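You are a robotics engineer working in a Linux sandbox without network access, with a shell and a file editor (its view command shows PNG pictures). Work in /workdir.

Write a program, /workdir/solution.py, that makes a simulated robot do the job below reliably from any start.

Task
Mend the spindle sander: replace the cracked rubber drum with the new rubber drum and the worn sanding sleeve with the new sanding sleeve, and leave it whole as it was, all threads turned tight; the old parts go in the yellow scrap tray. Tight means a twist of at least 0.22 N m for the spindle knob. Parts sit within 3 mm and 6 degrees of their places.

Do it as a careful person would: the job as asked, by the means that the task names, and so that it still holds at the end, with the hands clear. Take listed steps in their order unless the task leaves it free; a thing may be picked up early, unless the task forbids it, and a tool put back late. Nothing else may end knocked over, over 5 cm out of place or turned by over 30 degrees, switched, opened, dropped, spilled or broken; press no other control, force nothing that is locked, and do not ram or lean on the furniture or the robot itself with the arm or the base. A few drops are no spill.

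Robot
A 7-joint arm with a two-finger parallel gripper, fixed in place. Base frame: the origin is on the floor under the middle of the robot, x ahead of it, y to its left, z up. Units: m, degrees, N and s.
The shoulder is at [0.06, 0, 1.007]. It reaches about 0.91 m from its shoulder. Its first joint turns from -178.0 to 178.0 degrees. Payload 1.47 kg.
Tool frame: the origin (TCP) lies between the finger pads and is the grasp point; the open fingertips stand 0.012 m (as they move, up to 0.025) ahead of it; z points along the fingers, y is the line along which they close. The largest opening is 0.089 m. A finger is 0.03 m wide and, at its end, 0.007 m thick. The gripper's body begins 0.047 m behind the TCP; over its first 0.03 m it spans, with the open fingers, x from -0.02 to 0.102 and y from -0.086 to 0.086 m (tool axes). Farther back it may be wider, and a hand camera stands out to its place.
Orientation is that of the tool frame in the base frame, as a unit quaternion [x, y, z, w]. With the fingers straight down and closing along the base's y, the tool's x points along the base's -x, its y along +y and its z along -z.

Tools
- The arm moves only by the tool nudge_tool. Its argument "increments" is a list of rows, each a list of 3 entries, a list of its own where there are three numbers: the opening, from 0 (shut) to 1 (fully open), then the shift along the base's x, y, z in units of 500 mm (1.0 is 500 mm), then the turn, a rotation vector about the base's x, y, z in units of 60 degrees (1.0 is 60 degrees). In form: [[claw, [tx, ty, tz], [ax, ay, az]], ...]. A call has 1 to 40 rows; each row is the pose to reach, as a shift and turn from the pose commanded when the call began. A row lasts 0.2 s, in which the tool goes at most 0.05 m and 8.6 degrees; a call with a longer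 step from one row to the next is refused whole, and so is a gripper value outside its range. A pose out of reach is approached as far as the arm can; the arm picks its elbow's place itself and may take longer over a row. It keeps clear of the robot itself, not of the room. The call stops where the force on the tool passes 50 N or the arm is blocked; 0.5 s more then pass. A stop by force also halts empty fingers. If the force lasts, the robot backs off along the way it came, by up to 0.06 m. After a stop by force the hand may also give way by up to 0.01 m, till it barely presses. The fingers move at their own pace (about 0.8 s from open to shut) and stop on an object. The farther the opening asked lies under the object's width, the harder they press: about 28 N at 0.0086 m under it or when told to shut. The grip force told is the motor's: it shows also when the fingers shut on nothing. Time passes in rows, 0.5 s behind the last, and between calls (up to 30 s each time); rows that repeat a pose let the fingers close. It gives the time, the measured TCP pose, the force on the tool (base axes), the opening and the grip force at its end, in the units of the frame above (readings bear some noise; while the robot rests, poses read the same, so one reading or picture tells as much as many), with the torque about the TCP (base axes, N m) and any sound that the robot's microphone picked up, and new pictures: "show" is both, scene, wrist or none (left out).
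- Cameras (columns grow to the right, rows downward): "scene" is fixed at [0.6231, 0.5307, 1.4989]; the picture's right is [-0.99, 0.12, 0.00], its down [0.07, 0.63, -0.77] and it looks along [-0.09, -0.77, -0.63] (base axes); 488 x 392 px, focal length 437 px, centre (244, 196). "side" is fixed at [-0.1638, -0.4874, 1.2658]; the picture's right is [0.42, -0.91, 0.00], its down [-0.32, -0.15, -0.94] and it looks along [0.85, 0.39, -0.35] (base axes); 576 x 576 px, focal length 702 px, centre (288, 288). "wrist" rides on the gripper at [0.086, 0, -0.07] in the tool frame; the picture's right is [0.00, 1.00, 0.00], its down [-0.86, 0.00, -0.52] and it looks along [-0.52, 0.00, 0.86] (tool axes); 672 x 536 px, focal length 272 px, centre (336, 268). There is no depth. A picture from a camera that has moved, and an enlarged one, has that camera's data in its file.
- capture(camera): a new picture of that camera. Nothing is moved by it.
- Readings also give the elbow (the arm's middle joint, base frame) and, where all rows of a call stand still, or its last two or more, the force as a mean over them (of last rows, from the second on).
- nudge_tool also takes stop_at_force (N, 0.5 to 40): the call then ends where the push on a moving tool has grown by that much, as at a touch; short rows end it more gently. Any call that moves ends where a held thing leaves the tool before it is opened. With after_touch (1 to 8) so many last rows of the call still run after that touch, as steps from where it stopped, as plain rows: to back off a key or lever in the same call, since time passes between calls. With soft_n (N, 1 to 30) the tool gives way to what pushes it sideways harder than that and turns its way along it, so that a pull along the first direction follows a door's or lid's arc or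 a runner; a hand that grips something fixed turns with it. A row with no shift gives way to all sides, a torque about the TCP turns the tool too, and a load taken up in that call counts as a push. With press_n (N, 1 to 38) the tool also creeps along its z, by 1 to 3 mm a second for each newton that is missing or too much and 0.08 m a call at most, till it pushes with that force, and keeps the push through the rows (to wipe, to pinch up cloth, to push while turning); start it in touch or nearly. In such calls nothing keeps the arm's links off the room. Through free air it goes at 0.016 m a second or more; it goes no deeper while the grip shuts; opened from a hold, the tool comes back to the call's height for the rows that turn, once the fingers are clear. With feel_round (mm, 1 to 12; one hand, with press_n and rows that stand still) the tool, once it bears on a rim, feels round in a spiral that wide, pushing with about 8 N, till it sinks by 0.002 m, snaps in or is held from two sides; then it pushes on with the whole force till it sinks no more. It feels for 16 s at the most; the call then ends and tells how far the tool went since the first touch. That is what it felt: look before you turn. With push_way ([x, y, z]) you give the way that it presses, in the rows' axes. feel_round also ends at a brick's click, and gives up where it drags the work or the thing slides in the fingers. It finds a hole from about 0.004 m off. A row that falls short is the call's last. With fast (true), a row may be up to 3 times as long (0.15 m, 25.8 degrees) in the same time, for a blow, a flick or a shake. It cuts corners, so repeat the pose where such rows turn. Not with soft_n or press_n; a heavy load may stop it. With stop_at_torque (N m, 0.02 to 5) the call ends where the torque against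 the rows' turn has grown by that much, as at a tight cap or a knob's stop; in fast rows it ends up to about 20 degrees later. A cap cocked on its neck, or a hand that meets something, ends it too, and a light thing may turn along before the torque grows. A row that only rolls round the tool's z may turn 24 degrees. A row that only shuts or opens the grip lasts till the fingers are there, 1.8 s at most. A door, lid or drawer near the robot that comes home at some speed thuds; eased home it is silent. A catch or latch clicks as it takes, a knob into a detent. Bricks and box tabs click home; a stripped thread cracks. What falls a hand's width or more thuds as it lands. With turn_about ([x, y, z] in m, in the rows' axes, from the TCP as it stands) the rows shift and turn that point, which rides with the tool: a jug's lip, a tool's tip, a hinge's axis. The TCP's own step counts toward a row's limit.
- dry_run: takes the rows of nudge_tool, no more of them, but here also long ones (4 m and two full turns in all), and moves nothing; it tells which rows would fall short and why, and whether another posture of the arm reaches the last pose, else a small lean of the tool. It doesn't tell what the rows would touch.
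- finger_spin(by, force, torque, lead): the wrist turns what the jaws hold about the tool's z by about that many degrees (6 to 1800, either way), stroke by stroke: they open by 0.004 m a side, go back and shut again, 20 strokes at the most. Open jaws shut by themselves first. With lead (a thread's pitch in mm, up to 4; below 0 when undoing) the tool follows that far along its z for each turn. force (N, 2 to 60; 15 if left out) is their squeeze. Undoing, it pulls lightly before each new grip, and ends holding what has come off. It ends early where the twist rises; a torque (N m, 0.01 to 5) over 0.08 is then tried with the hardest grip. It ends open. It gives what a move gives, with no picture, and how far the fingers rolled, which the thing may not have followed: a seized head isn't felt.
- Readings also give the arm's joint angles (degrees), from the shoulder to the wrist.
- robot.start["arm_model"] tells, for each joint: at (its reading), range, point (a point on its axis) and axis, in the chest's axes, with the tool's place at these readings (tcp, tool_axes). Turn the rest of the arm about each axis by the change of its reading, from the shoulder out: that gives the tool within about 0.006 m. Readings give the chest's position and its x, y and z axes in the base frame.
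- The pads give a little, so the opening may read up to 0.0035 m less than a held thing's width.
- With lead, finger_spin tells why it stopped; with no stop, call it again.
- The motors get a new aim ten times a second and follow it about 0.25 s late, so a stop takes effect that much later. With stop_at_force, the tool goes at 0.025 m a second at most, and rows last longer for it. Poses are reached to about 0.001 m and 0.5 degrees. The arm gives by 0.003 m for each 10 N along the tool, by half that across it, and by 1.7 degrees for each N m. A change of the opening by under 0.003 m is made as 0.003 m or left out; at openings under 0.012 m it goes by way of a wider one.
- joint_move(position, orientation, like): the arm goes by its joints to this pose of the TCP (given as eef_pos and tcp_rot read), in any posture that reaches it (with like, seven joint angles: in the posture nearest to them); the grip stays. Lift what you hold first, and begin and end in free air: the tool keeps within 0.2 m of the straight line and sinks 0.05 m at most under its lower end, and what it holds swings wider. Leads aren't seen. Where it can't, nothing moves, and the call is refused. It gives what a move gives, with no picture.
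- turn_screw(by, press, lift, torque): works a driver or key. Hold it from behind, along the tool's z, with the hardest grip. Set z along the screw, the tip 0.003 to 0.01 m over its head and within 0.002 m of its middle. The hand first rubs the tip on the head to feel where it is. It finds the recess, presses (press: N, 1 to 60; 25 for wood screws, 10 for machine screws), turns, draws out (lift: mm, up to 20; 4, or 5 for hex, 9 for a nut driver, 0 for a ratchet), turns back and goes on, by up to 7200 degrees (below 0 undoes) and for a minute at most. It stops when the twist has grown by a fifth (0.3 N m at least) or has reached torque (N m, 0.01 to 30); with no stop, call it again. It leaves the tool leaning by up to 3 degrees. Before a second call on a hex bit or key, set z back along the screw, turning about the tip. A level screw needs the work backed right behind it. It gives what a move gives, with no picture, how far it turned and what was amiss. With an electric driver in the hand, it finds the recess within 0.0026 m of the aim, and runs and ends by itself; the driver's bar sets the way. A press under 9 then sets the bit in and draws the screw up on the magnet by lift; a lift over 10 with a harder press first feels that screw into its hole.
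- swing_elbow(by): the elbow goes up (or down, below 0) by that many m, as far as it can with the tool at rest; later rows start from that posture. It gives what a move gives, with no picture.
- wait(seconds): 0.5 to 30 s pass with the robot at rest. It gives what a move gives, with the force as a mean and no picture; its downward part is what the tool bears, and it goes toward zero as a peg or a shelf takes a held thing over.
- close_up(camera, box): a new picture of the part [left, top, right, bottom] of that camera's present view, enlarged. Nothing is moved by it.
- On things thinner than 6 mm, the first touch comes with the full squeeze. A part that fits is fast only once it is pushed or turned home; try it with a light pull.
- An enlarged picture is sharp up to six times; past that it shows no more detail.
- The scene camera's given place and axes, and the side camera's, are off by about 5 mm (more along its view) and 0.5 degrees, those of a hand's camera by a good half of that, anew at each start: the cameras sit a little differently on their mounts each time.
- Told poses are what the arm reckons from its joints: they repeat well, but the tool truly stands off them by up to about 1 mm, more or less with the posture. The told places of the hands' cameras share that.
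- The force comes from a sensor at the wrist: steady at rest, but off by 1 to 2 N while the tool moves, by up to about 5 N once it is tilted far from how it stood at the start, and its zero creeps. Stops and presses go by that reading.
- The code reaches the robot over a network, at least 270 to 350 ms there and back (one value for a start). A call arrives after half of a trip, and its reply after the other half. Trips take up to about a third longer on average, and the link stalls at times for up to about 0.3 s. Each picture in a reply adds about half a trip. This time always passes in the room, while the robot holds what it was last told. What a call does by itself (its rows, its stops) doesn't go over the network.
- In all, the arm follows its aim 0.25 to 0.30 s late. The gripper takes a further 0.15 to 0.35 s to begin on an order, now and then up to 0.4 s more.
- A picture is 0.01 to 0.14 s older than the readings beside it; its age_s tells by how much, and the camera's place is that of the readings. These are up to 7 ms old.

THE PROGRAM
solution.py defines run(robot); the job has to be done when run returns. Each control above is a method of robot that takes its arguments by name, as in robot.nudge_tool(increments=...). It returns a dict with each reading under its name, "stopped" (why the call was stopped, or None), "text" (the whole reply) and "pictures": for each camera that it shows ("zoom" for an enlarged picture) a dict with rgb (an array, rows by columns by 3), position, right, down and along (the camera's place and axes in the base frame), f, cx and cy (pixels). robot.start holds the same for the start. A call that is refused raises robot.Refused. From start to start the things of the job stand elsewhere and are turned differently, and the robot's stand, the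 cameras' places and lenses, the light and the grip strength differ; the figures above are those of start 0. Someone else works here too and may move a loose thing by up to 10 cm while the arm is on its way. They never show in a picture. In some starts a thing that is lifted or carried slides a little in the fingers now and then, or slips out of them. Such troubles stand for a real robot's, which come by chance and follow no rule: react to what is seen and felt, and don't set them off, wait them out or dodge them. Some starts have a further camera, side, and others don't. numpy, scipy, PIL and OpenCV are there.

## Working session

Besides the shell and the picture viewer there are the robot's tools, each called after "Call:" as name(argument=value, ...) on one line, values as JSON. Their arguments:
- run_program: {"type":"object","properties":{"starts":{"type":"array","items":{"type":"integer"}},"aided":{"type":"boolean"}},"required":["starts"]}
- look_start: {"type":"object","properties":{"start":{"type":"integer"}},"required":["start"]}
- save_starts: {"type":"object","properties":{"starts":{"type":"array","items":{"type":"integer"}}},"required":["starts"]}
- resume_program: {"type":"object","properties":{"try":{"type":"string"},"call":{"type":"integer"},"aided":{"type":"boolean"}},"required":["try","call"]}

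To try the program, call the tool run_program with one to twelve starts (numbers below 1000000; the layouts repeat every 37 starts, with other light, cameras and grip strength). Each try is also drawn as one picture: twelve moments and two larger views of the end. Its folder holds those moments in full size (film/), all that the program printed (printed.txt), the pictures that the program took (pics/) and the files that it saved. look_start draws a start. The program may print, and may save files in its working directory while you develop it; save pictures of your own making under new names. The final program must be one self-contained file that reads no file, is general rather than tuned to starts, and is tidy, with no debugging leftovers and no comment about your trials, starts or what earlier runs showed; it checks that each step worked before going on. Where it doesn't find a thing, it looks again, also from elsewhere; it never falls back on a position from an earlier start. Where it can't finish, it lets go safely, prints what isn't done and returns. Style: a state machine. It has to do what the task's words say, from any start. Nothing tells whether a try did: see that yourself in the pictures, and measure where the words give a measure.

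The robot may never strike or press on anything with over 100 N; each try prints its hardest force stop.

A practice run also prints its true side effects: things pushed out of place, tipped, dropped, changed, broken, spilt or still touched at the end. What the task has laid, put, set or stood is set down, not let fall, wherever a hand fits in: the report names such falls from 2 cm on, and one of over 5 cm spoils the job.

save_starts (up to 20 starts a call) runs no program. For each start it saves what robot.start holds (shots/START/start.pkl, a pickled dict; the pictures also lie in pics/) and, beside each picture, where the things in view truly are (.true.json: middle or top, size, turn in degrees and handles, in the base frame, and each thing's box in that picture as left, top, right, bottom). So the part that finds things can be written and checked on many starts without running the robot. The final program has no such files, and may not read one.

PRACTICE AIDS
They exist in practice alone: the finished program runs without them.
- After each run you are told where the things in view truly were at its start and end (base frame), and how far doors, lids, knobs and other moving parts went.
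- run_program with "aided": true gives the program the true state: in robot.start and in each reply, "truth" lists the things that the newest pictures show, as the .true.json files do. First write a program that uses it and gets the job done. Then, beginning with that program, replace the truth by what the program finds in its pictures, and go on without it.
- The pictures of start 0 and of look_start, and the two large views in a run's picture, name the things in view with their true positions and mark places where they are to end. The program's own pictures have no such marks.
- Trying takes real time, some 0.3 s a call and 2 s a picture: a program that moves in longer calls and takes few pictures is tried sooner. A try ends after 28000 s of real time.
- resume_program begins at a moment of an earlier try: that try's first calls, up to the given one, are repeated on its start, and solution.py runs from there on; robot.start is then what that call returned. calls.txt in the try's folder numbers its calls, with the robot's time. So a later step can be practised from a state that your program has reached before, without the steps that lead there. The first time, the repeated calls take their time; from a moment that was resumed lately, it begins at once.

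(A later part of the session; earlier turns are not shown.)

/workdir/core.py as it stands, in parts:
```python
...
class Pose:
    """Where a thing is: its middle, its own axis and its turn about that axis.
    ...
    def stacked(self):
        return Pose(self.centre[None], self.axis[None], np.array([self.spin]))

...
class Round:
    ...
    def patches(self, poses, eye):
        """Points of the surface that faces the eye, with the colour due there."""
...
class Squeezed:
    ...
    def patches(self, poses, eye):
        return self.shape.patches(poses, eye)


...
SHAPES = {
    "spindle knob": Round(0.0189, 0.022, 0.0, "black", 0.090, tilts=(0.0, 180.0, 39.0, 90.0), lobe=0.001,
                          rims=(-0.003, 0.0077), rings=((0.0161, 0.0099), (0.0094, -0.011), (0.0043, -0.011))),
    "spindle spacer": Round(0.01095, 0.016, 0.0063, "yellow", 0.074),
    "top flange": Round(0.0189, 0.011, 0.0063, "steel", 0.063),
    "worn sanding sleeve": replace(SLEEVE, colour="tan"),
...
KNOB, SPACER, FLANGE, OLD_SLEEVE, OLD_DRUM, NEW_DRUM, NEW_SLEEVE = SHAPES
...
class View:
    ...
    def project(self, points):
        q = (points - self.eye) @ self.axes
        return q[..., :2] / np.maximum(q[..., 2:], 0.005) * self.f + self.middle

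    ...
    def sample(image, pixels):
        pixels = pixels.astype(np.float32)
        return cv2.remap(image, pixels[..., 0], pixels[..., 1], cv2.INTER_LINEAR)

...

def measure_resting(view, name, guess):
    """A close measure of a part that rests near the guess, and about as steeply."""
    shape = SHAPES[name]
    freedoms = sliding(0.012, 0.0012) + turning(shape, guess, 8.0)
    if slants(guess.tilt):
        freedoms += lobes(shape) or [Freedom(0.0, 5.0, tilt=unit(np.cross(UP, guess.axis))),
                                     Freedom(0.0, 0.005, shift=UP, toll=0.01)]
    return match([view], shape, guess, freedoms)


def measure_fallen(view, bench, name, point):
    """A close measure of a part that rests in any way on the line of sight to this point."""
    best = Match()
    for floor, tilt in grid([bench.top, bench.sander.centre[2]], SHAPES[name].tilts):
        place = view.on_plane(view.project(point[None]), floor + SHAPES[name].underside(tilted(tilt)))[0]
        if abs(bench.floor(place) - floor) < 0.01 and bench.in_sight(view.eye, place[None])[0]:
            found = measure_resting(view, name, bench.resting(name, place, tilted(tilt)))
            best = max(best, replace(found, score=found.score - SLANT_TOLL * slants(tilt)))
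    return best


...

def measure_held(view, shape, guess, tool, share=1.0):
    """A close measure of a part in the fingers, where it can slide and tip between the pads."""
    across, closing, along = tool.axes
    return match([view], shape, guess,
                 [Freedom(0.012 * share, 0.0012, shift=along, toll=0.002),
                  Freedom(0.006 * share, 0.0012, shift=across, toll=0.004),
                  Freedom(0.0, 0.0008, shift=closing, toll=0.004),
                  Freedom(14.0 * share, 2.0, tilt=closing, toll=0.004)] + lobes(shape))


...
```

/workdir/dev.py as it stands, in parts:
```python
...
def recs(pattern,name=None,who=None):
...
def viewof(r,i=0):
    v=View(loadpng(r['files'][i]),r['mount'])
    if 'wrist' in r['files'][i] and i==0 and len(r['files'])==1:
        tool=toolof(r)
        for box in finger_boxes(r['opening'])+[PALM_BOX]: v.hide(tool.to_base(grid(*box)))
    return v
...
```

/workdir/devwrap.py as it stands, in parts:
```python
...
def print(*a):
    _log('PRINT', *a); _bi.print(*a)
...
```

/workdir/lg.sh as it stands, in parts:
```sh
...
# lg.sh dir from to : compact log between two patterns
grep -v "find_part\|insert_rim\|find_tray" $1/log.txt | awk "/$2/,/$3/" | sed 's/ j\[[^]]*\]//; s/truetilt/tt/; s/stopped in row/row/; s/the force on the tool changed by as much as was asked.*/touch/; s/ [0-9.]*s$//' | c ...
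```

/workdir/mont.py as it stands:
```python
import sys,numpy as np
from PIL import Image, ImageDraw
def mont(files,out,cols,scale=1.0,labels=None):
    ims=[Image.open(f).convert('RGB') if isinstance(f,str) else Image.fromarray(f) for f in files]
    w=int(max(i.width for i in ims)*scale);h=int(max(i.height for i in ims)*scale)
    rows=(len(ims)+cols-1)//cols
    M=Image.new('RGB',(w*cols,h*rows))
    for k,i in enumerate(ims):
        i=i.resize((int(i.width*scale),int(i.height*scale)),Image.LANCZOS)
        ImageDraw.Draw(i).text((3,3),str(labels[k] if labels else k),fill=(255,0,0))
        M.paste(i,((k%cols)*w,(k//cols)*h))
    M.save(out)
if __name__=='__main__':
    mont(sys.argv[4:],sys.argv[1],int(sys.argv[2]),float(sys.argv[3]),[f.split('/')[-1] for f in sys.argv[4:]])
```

```bash
cd /workdir && python3 - <<'EOF'
import cv2,numpy as np
fs=['runs/020_start1/m049.jpg','runs/020_start1/m042.jpg','runs/020_start28/m105.jpg','runs/020_start28/m092.jpg','runs/020_start28/m090.jpg','runs/020_start20/m107.jpg']
im=[cv2.resize(cv2.imread(f),(560,447)) for f in fs]
cv2.imwrite('v/a.jpg',np.vstack([np.hstack(im[:3]),np.hstack(im[3:])]))
EOF
grep -h SIGHT runs/020_start1/log.txt | head -12 | cut -c1-250;  grep -h SIGHT runs/020_start28/log.txt | head -12 | cut -c1-250
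```

```text
   SIGHT v2 new rubber drum [(0.72, [0.275, -0.361, 0.77], 0), (0.23, [0.132, -0.196, 0.77], 0), (0.22, [0.194, -0.196, 0.77], 0), (0.22, [0.164, -0.287, 0.77], 0)] true ([0.276, -0.36, 0.77], 0) 0.4s
   SIGHT v7 new rubber drum [(0.62, [0.275, -0.361, 0.77], 0), (0.23, [0.238, -0.288, 0.77], 0), (0.22, [0.163, -0.227, 0.77], 0), (0.22, [0.143, -0.21, 0.77], 0)] true ([0.276, -0.36, 0.77], 0) 0.5s
   SIGHT v29 new rubber drum [(0.58, [0.275, -0.361, 0.77], 0), (0.27, [0.269, -0.131, 0.77], 0), (0.22, [0.462, -0.412, 0.854], 0), (0.2, [0.39, -0.163, 0.77], 0)] true ([0.276, -0.36, 0.77], 0) 0.6s
   SIGHT v2 new sanding sleeve [(0.58, [0.511, -0.597, 0.77], 0)] true ([0.511, -0.596, 0.77], 0) 0.3s
   SIGHT v7 new sanding sleeve [(0.51, [0.511, -0.596, 0.77], 0)] true ([0.511, -0.596, 0.77], 0) 0.3s
   SIGHT v29 new sanding sleeve [(0.58, [0.511, -0.596, 0.77], 0)] true ([0.511, -0.596, 0.77], 0) 0.3s
   SIGHT v78 new sanding sleeve [(0.34, [0.514, -0.629, 0.758], 90), (0.26, [0.514, -0.627, 0.77], 0), (0.22, [0.51, -0.594, 0.77], 0), (0.2, [0.527, -0.629, 0.758], 90)] true ([0.511, -0.596, 0.77], 0) 1.4s
   SIGHT v264 new sanding sleeve [(0.4, [0.396, -0.567, 0.77], 0), (0.16, [0.388, -0.566, 0.758], 90)] true ([0.397, -0.567, 0.77], 0) 1.0s
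   SIGHT v362 spindle spacer [(0.34, [0.484, -0.455, 0.832], 0), (0.31, [0.507, -0.245, 0.751], 90), (0.29, [0.5, -0.274, 0.835], 90), (0.28, [0.54, -0.222, 0.751], 90)] true ([0.485, -0.454, 0.832], 0) 2.3s
   SIGHT v2 new rubber drum [(0.3, [0.227, -0.232, 0.77], 0), (0.23, [0.216, -0.167, 0.77], 0), (0.19, [0.206, -0.102, 0.77], 0), (0.16, [0.585, -0.251, 0.854], 0)] true ([0.584, -0.527, 0.77], 0) 0.5s
   SIGHT v7 new rubber drum [(0.29, [0.205, -0.172, 0.77], 0), (0.22, [0.305, -0.173, 0.77], 0), (0.22, [0.252, -0.228, 0.77], 0), (0.22, [0.264, -0.137, 0.77], 0)] true ([0.584, -0.527, 0.77], 0) 0.5s
   SIGHT v29 new rubber drum [(0.36, [0.585, -0.526, 0.77], 0), (0.24, [0.328, -0.153, 0.77], 0), (0.23, [0.341, -0.568, 0.77], 0), (0.23, [0.356, -0.088, 0.77], 0)] true ([0.584, -0.527, 0.77], 0) 0.6s
   SIGHT v2 new sanding sleeve [(0.42, [0.428, -0.358, 0.77], 0)] true ([0.43, -0.36, 0.77], 0) 0.3s
   SIGHT v7 new sanding sleeve [(0.37, [0.428, -0.358, 0.77], 0)] true ([0.43, -0.36, 0.77], 0) 0.3s
   SIGHT v29 new sanding sleeve [(0.53, [0.429, -0.359, 0.77], 0)] true ([0.43, -0.36, 0.77], 0) 0.3s
   SIGHT v325 cracked rubber drum [(0.42, [0.642, -0.078, 0.77], 0), (0.32, [0.651, -0.067, 0.756], 90), (0.24, [0.538, -0.193, 0.84], 90), (0.22, [0.648, -0.215, 0.84], 90)] true ([0.64, -0.082, 0.774], 0) 1.6s
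```

View /workdir/v/a.jpg

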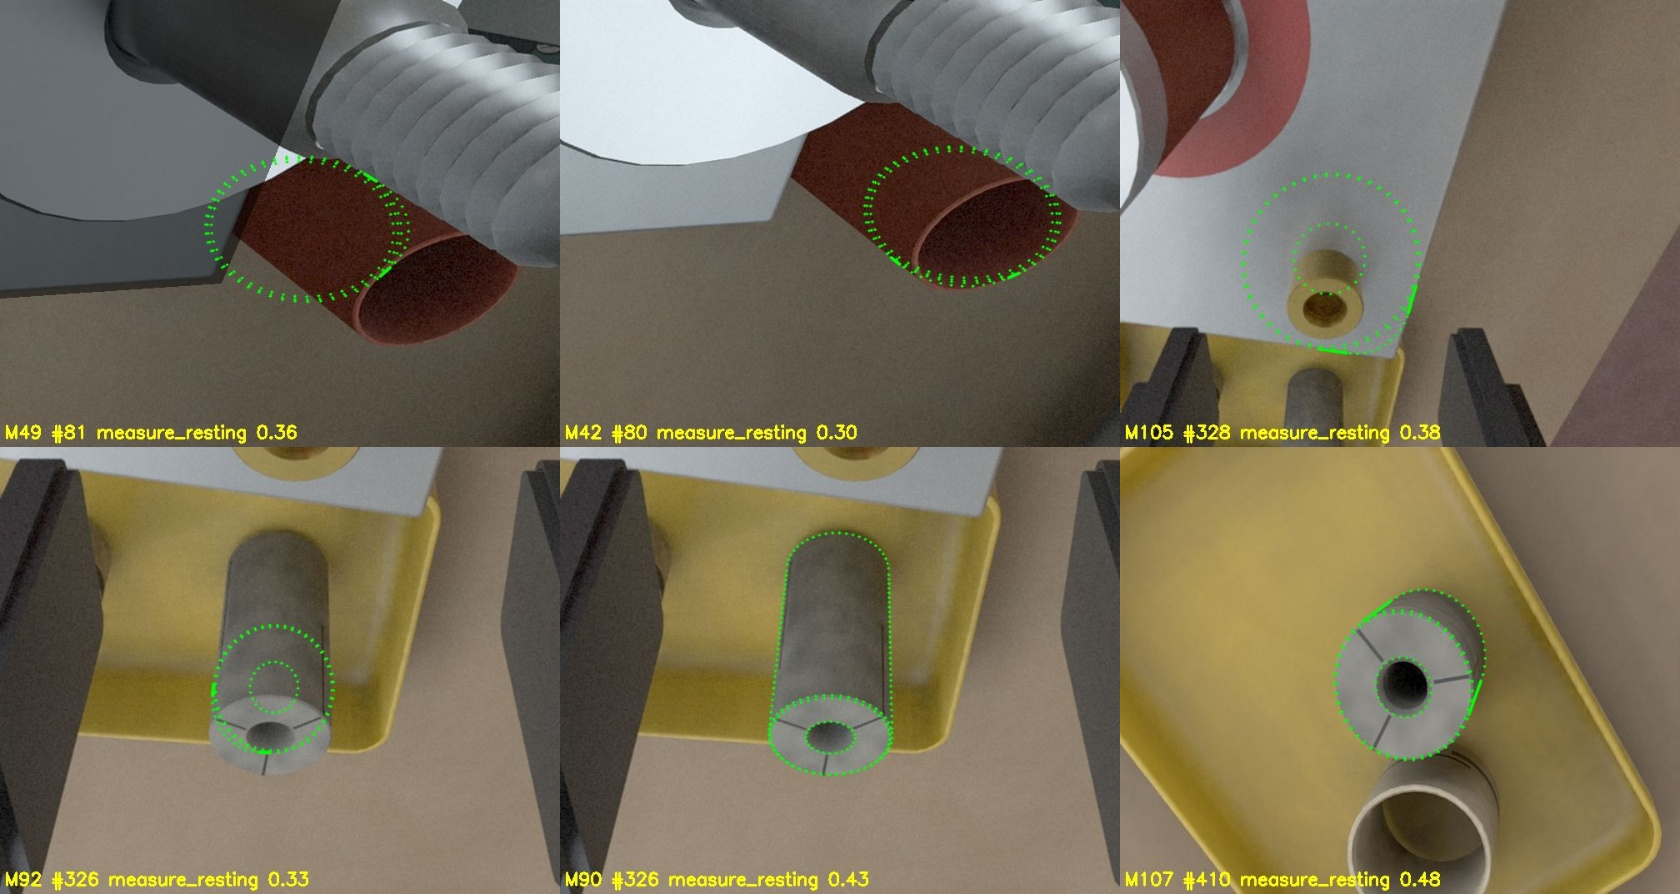

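```bash
cd /workdir && sed -n 491,520p runs/020_start1/log.txt | grep -v find_tray | cut -c1-420; ls runs/020_start1 | grep -v "^m[0-9]\|^state"; sed -n 290,297p runs/020_start1/calls.txt | cut -c1-400
```

```text
#290 687.4 nudge_ 3 {'press_n': 8.0, 'feel_round': 3, 'push_way': [0.0, 0.0, -1.0]} p[0.4823, -0.4012, 0.8857] h-135 l1.0 F[10.0, 2.7, 5.5] Tz-0.02 op0.0343 g15.7 j[-17, 29, -32, 97, 19, 59, 79]  ['the tool went since the first touch: [-0.0015, -0.0004, -0.0041]']
#291 688.6 nudge_ 1 {'stop_at_force': 4.0} p[0.4822, -0.4012, 0.8857] h-135 l1.0 F[8.7, 3.4, 7.2] Tz0.01 op0.0343 g14.5 j[-17, 29, -32, 97, 19, 59, 79]  
#292 690.7 nudge_ 1  p[0.4824, -0.401, 0.8857] h-135 l1.1 F[0.4, 0.3, -0.1] Tz0.01 op0.0541 g0.0 j[-17, 29, -32, 97, 19, 59, 79]  
== VERIFY new sanding sleeve t=690.7 next call 293
#293 692.8 nudge_ 6  p[0.4743, -0.404, 0.9597] h-135 l0.1 F[0.1, 0.2, -0.5] Tz0.01 op0.0541 g0.0 j[-16, 25, -35, 90, 15, 70, 82]  
PRINT VERIFY, new sanding sleeve: the arm falls short
== RECOVER new sanding sleeve t=692.8 next call 294
#294 693.9 nudge_ 1  p[0.474, -0.404, 0.9592] h-135 l0.0 F[0.0, 0.2, -0.3] Tz0.01 op0.0541 g0.0 j[-16, 25, -35, 90, 15, 70, 82]  
#295 695.1 nudge_ 1  p[0.4698, -0.4053, 0.9685] h-135 l0.5 F[0.1, 0.2, -0.3] Tz0.01 op0.0541 g0.1 j[-16, 24, -35, 89, 14, 71, 82]  
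== SEARCH new sanding sleeve t=695.1 next call 296
#296 696.4 nudge_ 2  p[0.4696, -0.4061, 1.022] h-135 l0.5 F[0.1, 0.1, -0.7] Tz0.02 op0.0541 g0.0 j[-17, 24, -36, 81, 13, 80, 82]  
#297 697.6 nudge_ 1  p[0.468, -0.4152, 1.0231] h-133 l0.0 F[0.2, 0.1, -0.5] Tz0.01 op0.0541 g0.0 j[-19, 25, -35, 80, 14, 80, 79]  
#298 capture 
#299 close_up 
   M117 v[299] measure_on_spindle new sanding sleeve s0.59 c1.00 at[ 0.4831 -0.4009  0.8562] d[-0.5 -0.3 -6.6] tilt0.0 dt0.0 spin0 err[-0.9 -0.9 -0.8] truetilt 0 0.2s
   M118 v[299] measure_caught new sanding sleeve s0.61 c1.00 at[ 0.4831 -0.401   0.8564] d[ -0.5  -0.4 -50.4] tilt0.0 dt0.0 spin0 err[-0.9 -1.  -0.6] truetilt 0 0.3s
== PICK new sanding sleeve t=697.6 next call 300
   PLAN grip cost0.00 at[ 0.483 -0.401  0.856] tilt0 roll90 lean0 0.0s
#300 700.7 nudge_ 1  p[0.4816, -0.4024, 1.0234] h-134 l0.1 F[0.1, -0.1, -0.1] Tz0.02 op0.0541 g0.0 j[-17, 25, -35, 80, 14, 80, 82]  
#301 702.1 nudge_ 2  p[0.4829, -0.4008, 0.9643] h-133 l0.0 F[0.0, 0.2, 0.0] Tz0.01 op0.0541 g0.1 j[-16, 26, -34, 88, 15, 71, 81]  
#302 703.2 nudge_ 1  p[0.4826, -0.401, 0.9644] h-133 l0.0 F[0.1, 0.2, -0.2] Tz0.01 op0.0541 g0.1 j[-16, 26, -34, 88, 15, 71, 81]  
#303 704.4 nudge_ 1  p[0.4827, -0.401, 0.9644] h-133 l0.0 F[0.3, 0.1, -0.1] Tz0.01 op0.0541 g0.0 j[-16, 26, -34, 88, 15, 71, 81]  
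#304 705.6 nudge_ 1  p[0.4827, -0.401, 0.9644] h-133 l0.0 F[0.1, 0.2, -0.1] Tz0.01 op0.0541 g0.1 j[-16, 26, -34, 88, 15, 71, 81]  
#305 706.7 nudge_ 1  p[0.4827, -0.401, 0.9643] h-133 l0.0 F[0.1, 0.3, 0.0] Tz0.01 op0.0541 g0.0 j[-16, 26, -34, 88, 15, 71, 81]  
#306 707.8 nudge_ 1  p[0.4827, -0.401, 0.9643] h-133 l0.0 F[0.1, 0.2, 0.0] Tz0.01 op0.0541 g0.0 j[-16, 26, -34, 88, 15, 71, 81]  
#307 711.9 nudge_ 16 {'stop_at_force': 6.0} p[0.4829, -0.4015, 0.8894] h-133 l0.0 F[-0.1, 0.1, 0.0] Tz0.01 op0.0541 g0.1 j[-17, 30, -32, 95, 18, 60, 79]  
#308 713.0 nudge_ 1  p[0.4829, -0.4014, 0.8893] h-133 l0.0 F[-0.1, 0.0, -0.4] Tz0.01 op0.0541 g0.1 j[-17, 29, -32, 95, 18, 60, 79]  
#309 714.2 nudge_ 1  p[0.4829, -0.4014, 0.8892] h-133 l0.0 F[0.0, 0.2, -0.3] Tz0.01 op0.0541 g0.1 j[-17, 29, -32, 95, 18, 60, 79]  
#310 715.3 nudge_ 1  p[0.4829, -0.4014, 0.8892] h-133 l0.0 F[0.0, 0.2, -0.1] Tz0.01 op0.0541 g0.1 j[-17, 29, -32, 95, 18, 60, 79]  
calls.txt
film
film.png
log.txt
pics
printed.txt
rec.pkl
solution.py
290 687.4 s nudge_tool
291 688.6 s nudge_tool
292 690.7 s nudge_tool
293 692.8 s nudge_tool
294 693.9 s nudge_tool
295 695.1 s nudge_tool
296 696.4 s nudge_tool
297 697.6 s nudge_tool
```

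```bash
cd /workdir && grep -h -B1 -A5 "feel_round" runs/01[5-8]_start*/log.txt runs/020_start{20,27,28,32,34}/log.txt | grep "^#\|^--" | grep -v "capture\|close_up" | sed "s/ j\[[^]]*\]//; s/{'press_n.*\]}/FEEL/; s/stopped in row/row/; s/the force on the tool changed.*/touch/; s/'stop_at_force'//; s/the tool went since the first touch//" | cut -c1-170 | head -90
```

```text
#171 459.8 nudge_ 20 {: 4.0} p[0.5902, -0.2208, 0.99] h67 l0.3 F[-0.5, 0.0, 0.3] Tz-0.02 op0.0301 g13.1 STOP row 9: touch
#172 470.1 nudge_ 3 FEEL p[0.5898, -0.224, 0.9097] h67 l0.8 F[-0.4, 0.1, -0.4] Tz-0.02 op0.0315 g16.9  ["joints allow a turn about the tool's z of: [300.0, -90.0]", ': [-
#173 472.4 nudge_ 7 {: 4.0} p[0.5898, -0.2242, 0.8908] h67 l1.0 F[-1.2, 0.5, 2.0] Tz-0.01 op0.0315 g17.3  ["joints allow a turn about the tool's z of: [300.0, -90.0]"]
#174 474.1 nudge_ 1  p[0.5899, -0.2243, 0.8897] h67 l1.0 F[-0.4, 0.0, 0.2] Tz-0.03 op0.0497 g0.1  ["joints allow a turn about the tool's z of: [300.0, -90.0]"]
#175 476.0 nudge_ 5  p[0.5902, -0.2244, 0.9645] h67 l1.0 F[-0.5, -0.1, -0.3] Tz-0.03 op0.05 g0.0  ["joints allow a turn about the tool's z of: [300.0, -90.0]"]
--
#200 513.5 nudge_ 20 {: 4.0} p[0.5908, -0.222, 0.9506] h67 l0.4 F[-0.5, 0.3, 0.9] Tz-0.03 op0.0347 g16.3 STOP row 20: touch
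#201 520.6 nudge_ 3 FEEL p[0.5906, -0.2235, 0.8905] h67 l0.6 F[-0.8, 0.0, 0.6] Tz-0.02 op0.0343 g15.9 STOP row 3: it sank and bears again, or is held from two sides; the 
#202 522.3 nudge_ 1 {: 4.0} p[0.5906, -0.2236, 0.8905] h67 l0.6 F[-0.7, 0.0, 0.3] Tz-0.03 op0.0343 g15.4 STOP row 1: touch
#203 524.0 nudge_ 1  p[0.5906, -0.2235, 0.8905] h67 l0.6 F[-0.6, -0.1, 0.1] Tz-0.03 op0.0528 g0.1  ["joints allow a turn about the tool's z of: [300.0, -90.0]"]
#204 525.9 nudge_ 5  p[0.5913, -0.2236, 0.9643] h67 l0.6 F[-0.4, 0.2, -0.1] Tz-0.03 op0.0528 g0.1  ["joints allow a turn about the tool's z of: [290.0, -90.0]"]
--
#246 584.2 nudge_ 16 {: 4.0} p[0.5914, -0.2216, 0.94] h67 l1.4 F[-1.2, -1.2, 0.8] Tz-0.03 op0.0213 g27.6 STOP row 14: touch
#247 587.5 nudge_ 3 FEEL p[0.5906, -0.2221, 0.9266] h67 l0.9 F[-0.9, -0.7, 0.8] Tz-0.02 op0.0213 g27.8 STOP row 3: it sank and bears again, or is held from two sides; the
#248 588.5 nudge_ 1 {: 4.0} p[0.5907, -0.2222, 0.9266] h67 l0.8 F[-0.6, -0.1, 2.3] Tz-0.02 op0.0213 g27.1  ["joints allow a turn about the tool's z of: [300.0, -90.0]"]
#249 590.0 nudge_ 1  p[0.5906, -0.2224, 0.9255] h67 l0.8 F[-0.3, -0.2, 0.1] Tz-0.02 op0.0403 g0.1  ["joints allow a turn about the tool's z of: [300.0, -90.0]"]
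#250 591.5 nudge_ 3  p[0.5905, -0.2224, 0.9642] h67 l0.8 F[-0.8, -0.4, 0.0] Tz-0.03 op0.0403 g0.1  ["joints allow a turn about the tool's z of: [300.0, -90.0]"]
--
#183 475.1 nudge_ 20 {: 4.0} p[0.5928, -0.3599, 0.988] h55 l0.6 F[-0.3, 0.2, 0.4] Tz0.0 op0.03 g12.6 STOP row 9: touch
#184 488.9 nudge_ 3 FEEL p[0.5909, -0.3626, 0.9167] h55 l1.6 F[0.7, -0.6, -1.1] Tz0.01 op0.0316 g16.6  ["joints allow a turn about the tool's z of: [280.0, -100.0]", ': [
#185 491.8 nudge_ 10 {: 4.0} p[0.5912, -0.3628, 0.8896] h55 l1.6 F[-0.4, 0.0, -0.2] Tz0.01 op0.0316 g16.3  ["joints allow a turn about the tool's z of: [280.0, -100.0]"]
#186 493.5 nudge_ 1  p[0.5912, -0.3628, 0.8898] h55 l1.6 F[-0.5, 0.0, 0.4] Tz0.01 op0.0497 g0.0  ["joints allow a turn about the tool's z of: [280.0, -100.0]"]
#187 495.4 nudge_ 5  p[0.5907, -0.3626, 0.9642] h55 l1.6 F[-0.8, 0.0, -0.2] Tz0.0 op0.0497 g0.0  ["joints allow a turn about the tool's z of: [280.0, -90.0]"]
--
#329 715.3 nudge_ 16 {: 4.0} p[0.5919, -0.3611, 0.9381] h56 l1.5 F[-1.4, -1.0, 0.3] Tz0.0 op0.0212 g27.9 STOP row 14: touch
#330 722.8 nudge_ 3 FEEL p[0.5912, -0.3612, 0.9252] h56 l1.9 F[-0.2, -1.5, 0.2] Tz0.02 op0.0212 g28.0 STOP row 3: it sank and bears again, or is held from two sides; the 
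#331 724.0 nudge_ 1 {: 4.0} p[0.5911, -0.3613, 0.9252] h56 l1.9 F[0.4, -0.8, 0.1] Tz0.02 op0.0212 g27.9  ["joints allow a turn about the tool's z of: [280.0, -100.0]"]
#332 725.5 nudge_ 1  p[0.5912, -0.3611, 0.9245] h56 l1.9 F[-0.7, 0.3, 0.0] Tz0.0 op0.0404 g0.0  ["joints allow a turn about the tool's z of: [280.0, -100.0]"]
#333 727.1 nudge_ 3  p[0.5904, -0.3612, 0.9632] h56 l1.9 F[-0.8, 0.3, -0.3] Tz0.01 op0.0404 g0.1  ["joints allow a turn about the tool's z of: [280.0, -90.0]"]
--
#239 572.0 nudge_ 20 {: 4.0} p[0.2287, 0.5893, 0.9897] h-15 l1.3 F[0.5, 0.8, 0.7] Tz0.0 op0.0296 g12.6 STOP row 9: touch
#240 589.4 nudge_ 3 FEEL p[0.2282, 0.5884, 0.9853] h-15 l2.0 F[3.6, 1.3, 7.4] Tz-0.02 op0.0292 g12.2  ["joints allow a turn about the tool's z of: [90.0, -290.0]", ': [-0
#241 590.8 nudge_ 20 {: 4.0} p[0.2284, 0.5884, 0.9853] h-16 l1.5 F[0.3, 0.6, 0.4] Tz0.0 op0.0292 g11.5 STOP row 3: touch
#242 597.2 nudge_ 3 FEEL p[0.225, 0.5878, 0.965] h-16 l2.5 F[-0.4, 2.1, 0.0] Tz0.0 op0.0304 g15.1 STOP row 3: it sank and bears again, or is held from two sides; the comm
#243 598.7 nudge_ 20 {: 4.0} p[0.2249, 0.5879, 0.9649] h-16 l2.5 F[-0.1, 1.4, 0.5] Tz0.0 op0.0304 g15.5 STOP row 3: touch
#244 608.0 nudge_ 3 FEEL p[0.2232, 0.5881, 0.9591] h-16 l3.3 F[0.2, 1.7, 0.2] Tz0.0 op0.0304 g15.1 STOP row 3: it sank and bears again, or is held from two sides; the com
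#245 609.4 nudge_ 20 {: 4.0} p[0.2232, 0.5881, 0.959] h-16 l3.3 F[0.3, 1.4, 0.3] Tz0.0 op0.0304 g15.5 STOP row 3: touch
#246 610.8 nudge_ 2  p[0.2234, 0.5878, 0.9711] h-16 l3.3 F[0.4, 0.0, 2.4] Tz-0.01 op0.0304 g15.3  ["joints allow a turn about the tool's z of: [90.0, -290.0]"]
--
#254 626.6 nudge_ 20 {: 4.0} p[0.2206, 0.591, 0.9078] h-15 l4.7 F[-1.3, 3.3, -2.0] Tz0.0 op0.0304 g14.6 STOP row 13: touch
#255 635.1 nudge_ 3 FEEL p[0.2206, 0.5905, 0.8869] h-16 l4.8 F[-1.3, 2.6, 0.9] Tz-0.01 op0.0304 g15.1 STOP row 3: it sank and bears again, or is held from two sides; the 
#256 636.6 nudge_ 2 {: 4.0} p[0.2206, 0.5905, 0.8869] h-16 l4.8 F[-0.4, 1.7, 0.8] Tz-0.01 op0.0304 g14.9 STOP row 2: touch
#257 638.3 nudge_ 1  p[0.2207, 0.5905, 0.8868] h-16 l4.8 F[0.3, 0.9, 0.1] Tz-0.01 op0.0492 g0.0  ["joints allow a turn about the tool's z of: [80.0, -300.0]"]
#258 640.4 nudge_ 6  p[0.2201, 0.5906, 0.9645] h-16 l4.8 F[0.2, 1.0, -0.1] Tz-0.02 op0.0492 g0.0  ["joints allow a turn about the tool's z of: [80.0, -290.0]"]
--
#184 497.5 nudge_ 20 {: 4.0} p[0.5905, -0.2939, 0.9733] h61 l0.1 F[-0.7, 0.1, -0.7] Tz0.0 op0.0315 g16.5 STOP row 13: touch
#185 510.5 nudge_ 3 FEEL p[0.5904, -0.294, 0.8932] h61 l0.1 F[-2.8, 0.6, -0.3] Tz-0.01 op0.0315 g16.1  ["joints allow a turn about the tool's z of: [290.0, -110.0]"]
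#186 512.3 nudge_ 3 {: 4.0} p[0.5903, -0.2935, 0.89] h61 l0.1 F[-0.9, -0.1, 0.2] Tz0.0 op0.0315 g16.5 STOP row 3: touch
#187 513.8 nudge_ 1  p[0.5903, -0.2936, 0.89] h61 l0.3 F[-0.4, 0.1, -0.1] Tz0.0 op0.0497 g0.1  ["joints allow a turn about the tool's z of: [290.0, -110.0]"]
#188 515.7 nudge_ 5  p[0.5907, -0.2936, 0.9638] h61 l0.2 F[-0.3, 0.2, -0.6] Tz0.0 op0.0497 g0.0  ["joints allow a turn about the tool's z of: [280.0, -90.0]"]
--
#268 612.5 nudge_ 16 {: 4.0} p[0.6269, -0.2577, 0.9397] h66 l0.1 F[-0.4, -0.4, -0.3] Tz-0.01 op0.0208 g27.6 STOP row 12: touch
#269 619.4 nudge_ 3 FEEL p[0.6255, -0.2568, 0.9267] h66 l1.0 F[0.5, -1.0, 0.6] Tz0.0 op0.0208 g27.8 STOP row 3: it sank and bears again, or is held from two sides; the co
#270 620.8 nudge_ 2 {: 4.0} p[0.6256, -0.2568, 0.9267] h66 l1.0 F[-0.2, -0.7, 0.8] Tz0.0 op0.0208 g27.5 STOP row 2: touch
#271 622.3 nudge_ 1  p[0.6255, -0.2568, 0.9266] h66 l1.0 F[-0.3, -0.5, 0.2] Tz0.0 op0.04 g0.0  ["joints allow a turn about the tool's z of: [280.0, -100.0]"]
#272 623.7 nudge_ 3  p[0.625, -0.2567, 0.9638] h66 l1.1 F[-0.4, -0.4, -0.1] Tz0.0 op0.04 g0.1  ["joints allow a turn about the tool's z of: [280.0, -90.0]"]
--
#291 651.5 nudge_ 8 {: 4.0} p[0.6261, -0.2592, 0.9521] h-114 l0.1 F[-0.7, -0.3, 0.6] Tz0.0 op0.038 g28.5 STOP row 8: touch
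#292 657.9 nudge_ 3 FEEL p[0.6255, -0.2595, 0.9483] h-114 l0.5 F[-1.1, -0.1, 0.4] Tz-0.03 op0.0376 g28.1 STOP row 3: it sank and bears again, or is held from two sides; t
#293 659.1 nudge_ 2 {: 4.0} p[0.6255, -0.2595, 0.9483] h-114 l0.5 F[-0.2, -0.1, 0.6] Tz-0.03 op0.0376 g28.3 STOP row 2: touch
#294 660.6 nudge_ 1  p[0.6265, -0.2597, 0.9481] h-114 l0.5 F[0.1, -0.3, 0.5] Tz0.0 op0.0556 g0.1  ["joints allow a turn about the tool's z of: [100.0, -280.0]"]
#295 661.6 nudge_ 1  p[0.6266, -0.2584, 0.9478] h-114 l0.0 F[-0.3, -0.3, 0.4] Tz-0.01 op0.0556 g0.0  ["joints allow a turn about the tool's z of: [100.0, -280.0]"]
#296 662.6 nudge_ 1  p[0.6266, -0.2586, 0.9481] h-114 l0.0 F[-0.2, 0.1, 0.2] Tz0.0 op0.0556 g0.0  ["joints allow a turn about the tool's z of: [100.0, -280.0]"]
--
#196 507.1 nudge_ 20 {: 4.0} p[0.5904, -0.2224, 0.9059] h67 l0.2 F[0.5, 0.0, -0.1] Tz-0.02 op0.0316 g15.4 STOP row 15: touch
#197 525.7 nudge_ 3 FEEL p[0.5907, -0.222, 0.8888] h68 l0.2 F[1.1, -2.1, 7.3] Tz-0.04 op0.0316 g15.4  ["joints allow a turn about the tool's z of: [300.0, -120.0]", ': [0
#198 527.3 nudge_ 2 {: 4.0} p[0.5908, -0.2222, 0.8887] h67 l0.6 F[-0.8, -0.5, 0.8] Tz-0.03 op0.0316 g15.0 STOP row 2: touch
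#199 528.9 nudge_ 1  p[0.5909, -0.2222, 0.8887] h67 l0.6 F[-0.5, -0.4, 0.3] Tz-0.02 op0.05 g0.1  ["joints allow a turn about the tool's z of: [300.0, -120.0]"]
#200 531.1 nudge_ 6  p[0.5913, -0.2219, 0.9636] h68 l0.6 F[-0.3, -0.5, 0.3] Tz-0.02 op0.05 g0.0  ["joints allow a turn about the tool's z of: [300.0, -90.0]"]
--
#290 669.7 nudge_ 9 {: 4.0} p[0.5914, -0.2239, 0.9524] h-113 l0.3 F[-1.3, -0.9, 0.5] Tz0.0 op0.038 g27.6 STOP row 9: touch
#291 675.7 nudge_ 3 FEEL p[0.5903, -0.2239, 0.9488] h-113 l0.2 F[-1.9, -0.3, 1.1] Tz-0.03 op0.038 g28.4 STOP row 3: it sank and bears again, or is held from two sides; th
#292 677.0 nudge_ 2 {: 4.0} p[0.5903, -0.2239, 0.9488] h-113 l0.2 F[-1.0, -0.6, 0.2] Tz-0.04 op0.038 g28.0 STOP row 2: touch
#293 678.5 nudge_ 1  p[0.5903, -0.2239, 0.9488] h-113 l0.2 F[-0.6, -0.8, 0.2] Tz-0.01 op0.0556 g0.1  ["joints allow a turn about the tool's z of: [90.0, -270.0]"]
#294 679.8 nudge_ 1  p[0.5921, -0.2236, 0.9487] h-113 l0.2 F[-0.8, -0.8, 0.1] Tz-0.01 op0.0556 g0.0  ["joints allow a turn about the tool's z of: [90.0, -270.0]"]
#295 680.9 nudge_ 1  p[0.5921, -0.2237, 0.9487] h-113 l0.2 F[-0.8, -0.9, 0.0] Tz-0.01 op0.0556 g0.1  ["joints allow a turn about the tool's z of: [90.0, -270.0]"]
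--
#180 476.9 nudge_ 20 {: 4.0} p[0.5905, -0.2951, 0.9739] h61 l0.2 F[-1.2, -0.2, 0.0] Tz-0.01 op0.0316 g16.7 STOP row 13: touch
#181 485.8 nudge_ 3 FEEL p[0.5896, -0.2957, 0.8938] h61 l0.8 F[-2.8, 0.9, 0.2] Tz-0.01 op0.0316 g16.2  ["joints allow a turn about the tool's z of: [290.0, -110.0]", ': [
#182 487.4 nudge_ 3 {: 4.0} p[0.5896, -0.2957, 0.8901] h61 l1.0 F[-1.1, 0.1, 0.1] Tz-0.01 op0.0316 g16.2 STOP row 3: touch
#183 489.0 nudge_ 1  p[0.5905, -0.2956, 0.8899] h61 l1.0 F[-0.6, -0.3, -0.1] Tz-0.02 op0.0495 g0.0  ["joints allow a turn about the tool's z of: [290.0, -110.0]"]
#184 490.9 nudge_ 5  p[0.59, -0.2953, 0.9628] h61 l1.0 F[0.1, -0.7, -0.8] Tz-0.02 op0.0495 g0.1  ["joints allow a turn about the tool's z of: [280.0, -90.0]"]
--
#269 624.5 nudge_ 9 {: 4.0} p[0.5909, -0.2942, 0.951] h-119 l0.3 F[-0.6, 0.2, -0.9] Tz-0.02 op0.0374 g27.3 STOP row 9: touch
#270 642.2 nudge_ 3 FEEL p[0.5907, -0.2934, 0.9459] h-118 l0.4 F[2.3, 4.1, 6.2] Tz-0.06 op0.0374 g28.2  ["joints allow a turn about the tool's z of: [100.0, -270.0]", ': 
#271 643.3 nudge_ 1 {: 4.0} p[0.5906, -0.2934, 0.9459] h-118 l0.4 F[1.4, 4.7, 9.1] Tz-0.06 op0.0374 g28.3  ["joints allow a turn about the tool's z of: [100.0, -280.0]"]
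#272 645.2 nudge_ 1  p[0.5907, -0.2933, 0.946] h-119 l0.4 F[-0.3, -0.3, 0.2] Tz-0.02 op0.0558 g0.0  ["joints allow a turn about the tool's z of: [100.0, -280.0]"]
#273 646.4 nudge_ 1  p[0.5865, -0.2975, 0.9383] h-119 l0.7 F[-0.2, -0.4, -0.8] Tz-0.02 op0.0558 g0.0  ["joints allow a turn about the tool's z of: [100.0, -270.0]"]
#274 647.5 nudge_ 1  p[0.5865, -0.2961, 0.9401] h-118 l0.3 F[-0.5, -0.2, -0.3] Tz-0.02 op0.0558 g0.0  ["joints allow a turn about the tool's z of: [100.0, -270.0]"]
--
```

```bash
cd /workdir && export OMP_NUM_THREADS=1; cat > t_c2.py <<'EOF'
from dev import *
for name in (OLD_DRUM,):
  for r in recs('runs/0[12][06]_*',name,('measure_resting','measure_standing','measure_held','measure_fallen')):
    if not r['truth'] or np.linalg.norm(r['pose']['centre']-r['truth']['centre'])>0.003 or r['who']=='measure_held': continue
    v=viewof(r); p=Pose(**r['pose']); (pts,_),=SHAPES[name].patches(p.stacked(),v.eye)
    rgb=cv2.GaussianBlur(v.rgb.astype(np.float32),(0,0),.8)+4; c=v.sample(rgb,v.project(pts))[0]; l=np.log(c)
    rg,gb=l[:,0]-l[:,1],l[:,1]-l[:,2]
    print(r['dir'],r['k'],round(r['score'],2),'lum',np.percentile(c.mean(1),[10,50,90]).round(),'rg',np.percentile(rg,[10,50,90]).round(2),'gb',np.percentile(gb,[10,50,90]).round(2))
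EOF
python3 t_c2.py
```

```text
runs/016_start10 86 0.51 lum [44. 57. 65.] rg [0.   0.03 0.09] gb [0.09 0.14 0.25]
runs/016_start11 92 0.36 lum [42. 55. 60.] rg [0.06 0.09 0.11] gb [0.14 0.18 0.25]
runs/016_start12 83 0.47 lum [35. 45. 56.] rg [0.05 0.07 0.12] gb [0.14 0.19 0.26]
runs/016_start2 77 0.43 lum [33. 38. 51.] rg [0.03 0.06 0.1 ] gb [0.13 0.21 0.29]
runs/016_start3 83 0.33 lum [28. 40. 50.] rg [0.11 0.16 0.22] gb [0.22 0.3  0.43]
runs/016_start4 77 0.42 lum [30. 37. 48.] rg [0.06 0.1  0.14] gb [0.12 0.21 0.29]
runs/016_start5 76 0.43 lum [34. 47. 60.] rg [0.06 0.09 0.17] gb [0.09 0.16 0.33]
runs/016_start6 79 0.62 lum [34. 46. 60.] rg [-0.02  0.01  0.06] gb [0.07 0.1  0.18]
runs/016_start7 82 0.58 lum [35. 47. 61.] rg [0.02 0.07 0.11] gb [0.07 0.1  0.24]
runs/016_start9 80 0.6 lum [43. 59. 74.] rg [0.01 0.03 0.09] gb [0.07 0.11 0.21]
runs/020_start1 87 0.63 lum [35. 48. 60.] rg [-0.02  0.02  0.06] gb [0.08 0.11 0.19]
runs/020_start20 58 0.31 lum [38. 52. 74.] rg [0.06 0.13 0.18] gb [0.12 0.22 0.31]
runs/020_start20 107 0.48 lum [32. 54. 89.] rg [0.02 0.08 0.18] gb [0.06 0.16 0.56]
runs/020_start27 55 0.49 lum [45. 54. 68.] rg [0.06 0.12 0.15] gb [0.14 0.19 0.29]
runs/020_start28 60 0.43 lum [31. 40. 55.] rg [0.03 0.08 0.14] gb [0.1  0.17 0.33]
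runs/020_start28 90 0.43 lum [30. 44. 60.] rg [0.02 0.08 0.18] gb [0.09 0.2  0.34]
runs/020_start28 96 0.43 lum [30. 45. 60.] rg [0.02 0.08 0.15] gb [0.09 0.2  0.38]
runs/020_start28 98 0.23 lum [36. 53. 94.] rg [0.01 0.03 0.13] gb [0.05 0.1  0.24]
runs/020_start32 58 0.51 lum [39. 50. 65.] rg [0.03 0.09 0.13] gb [0.1  0.15 0.26]
runs/020_start34 58 0.74 lum [52. 65. 82.] rg [-0.01  0.01  0.02] gb [0.1  0.14 0.15]
```

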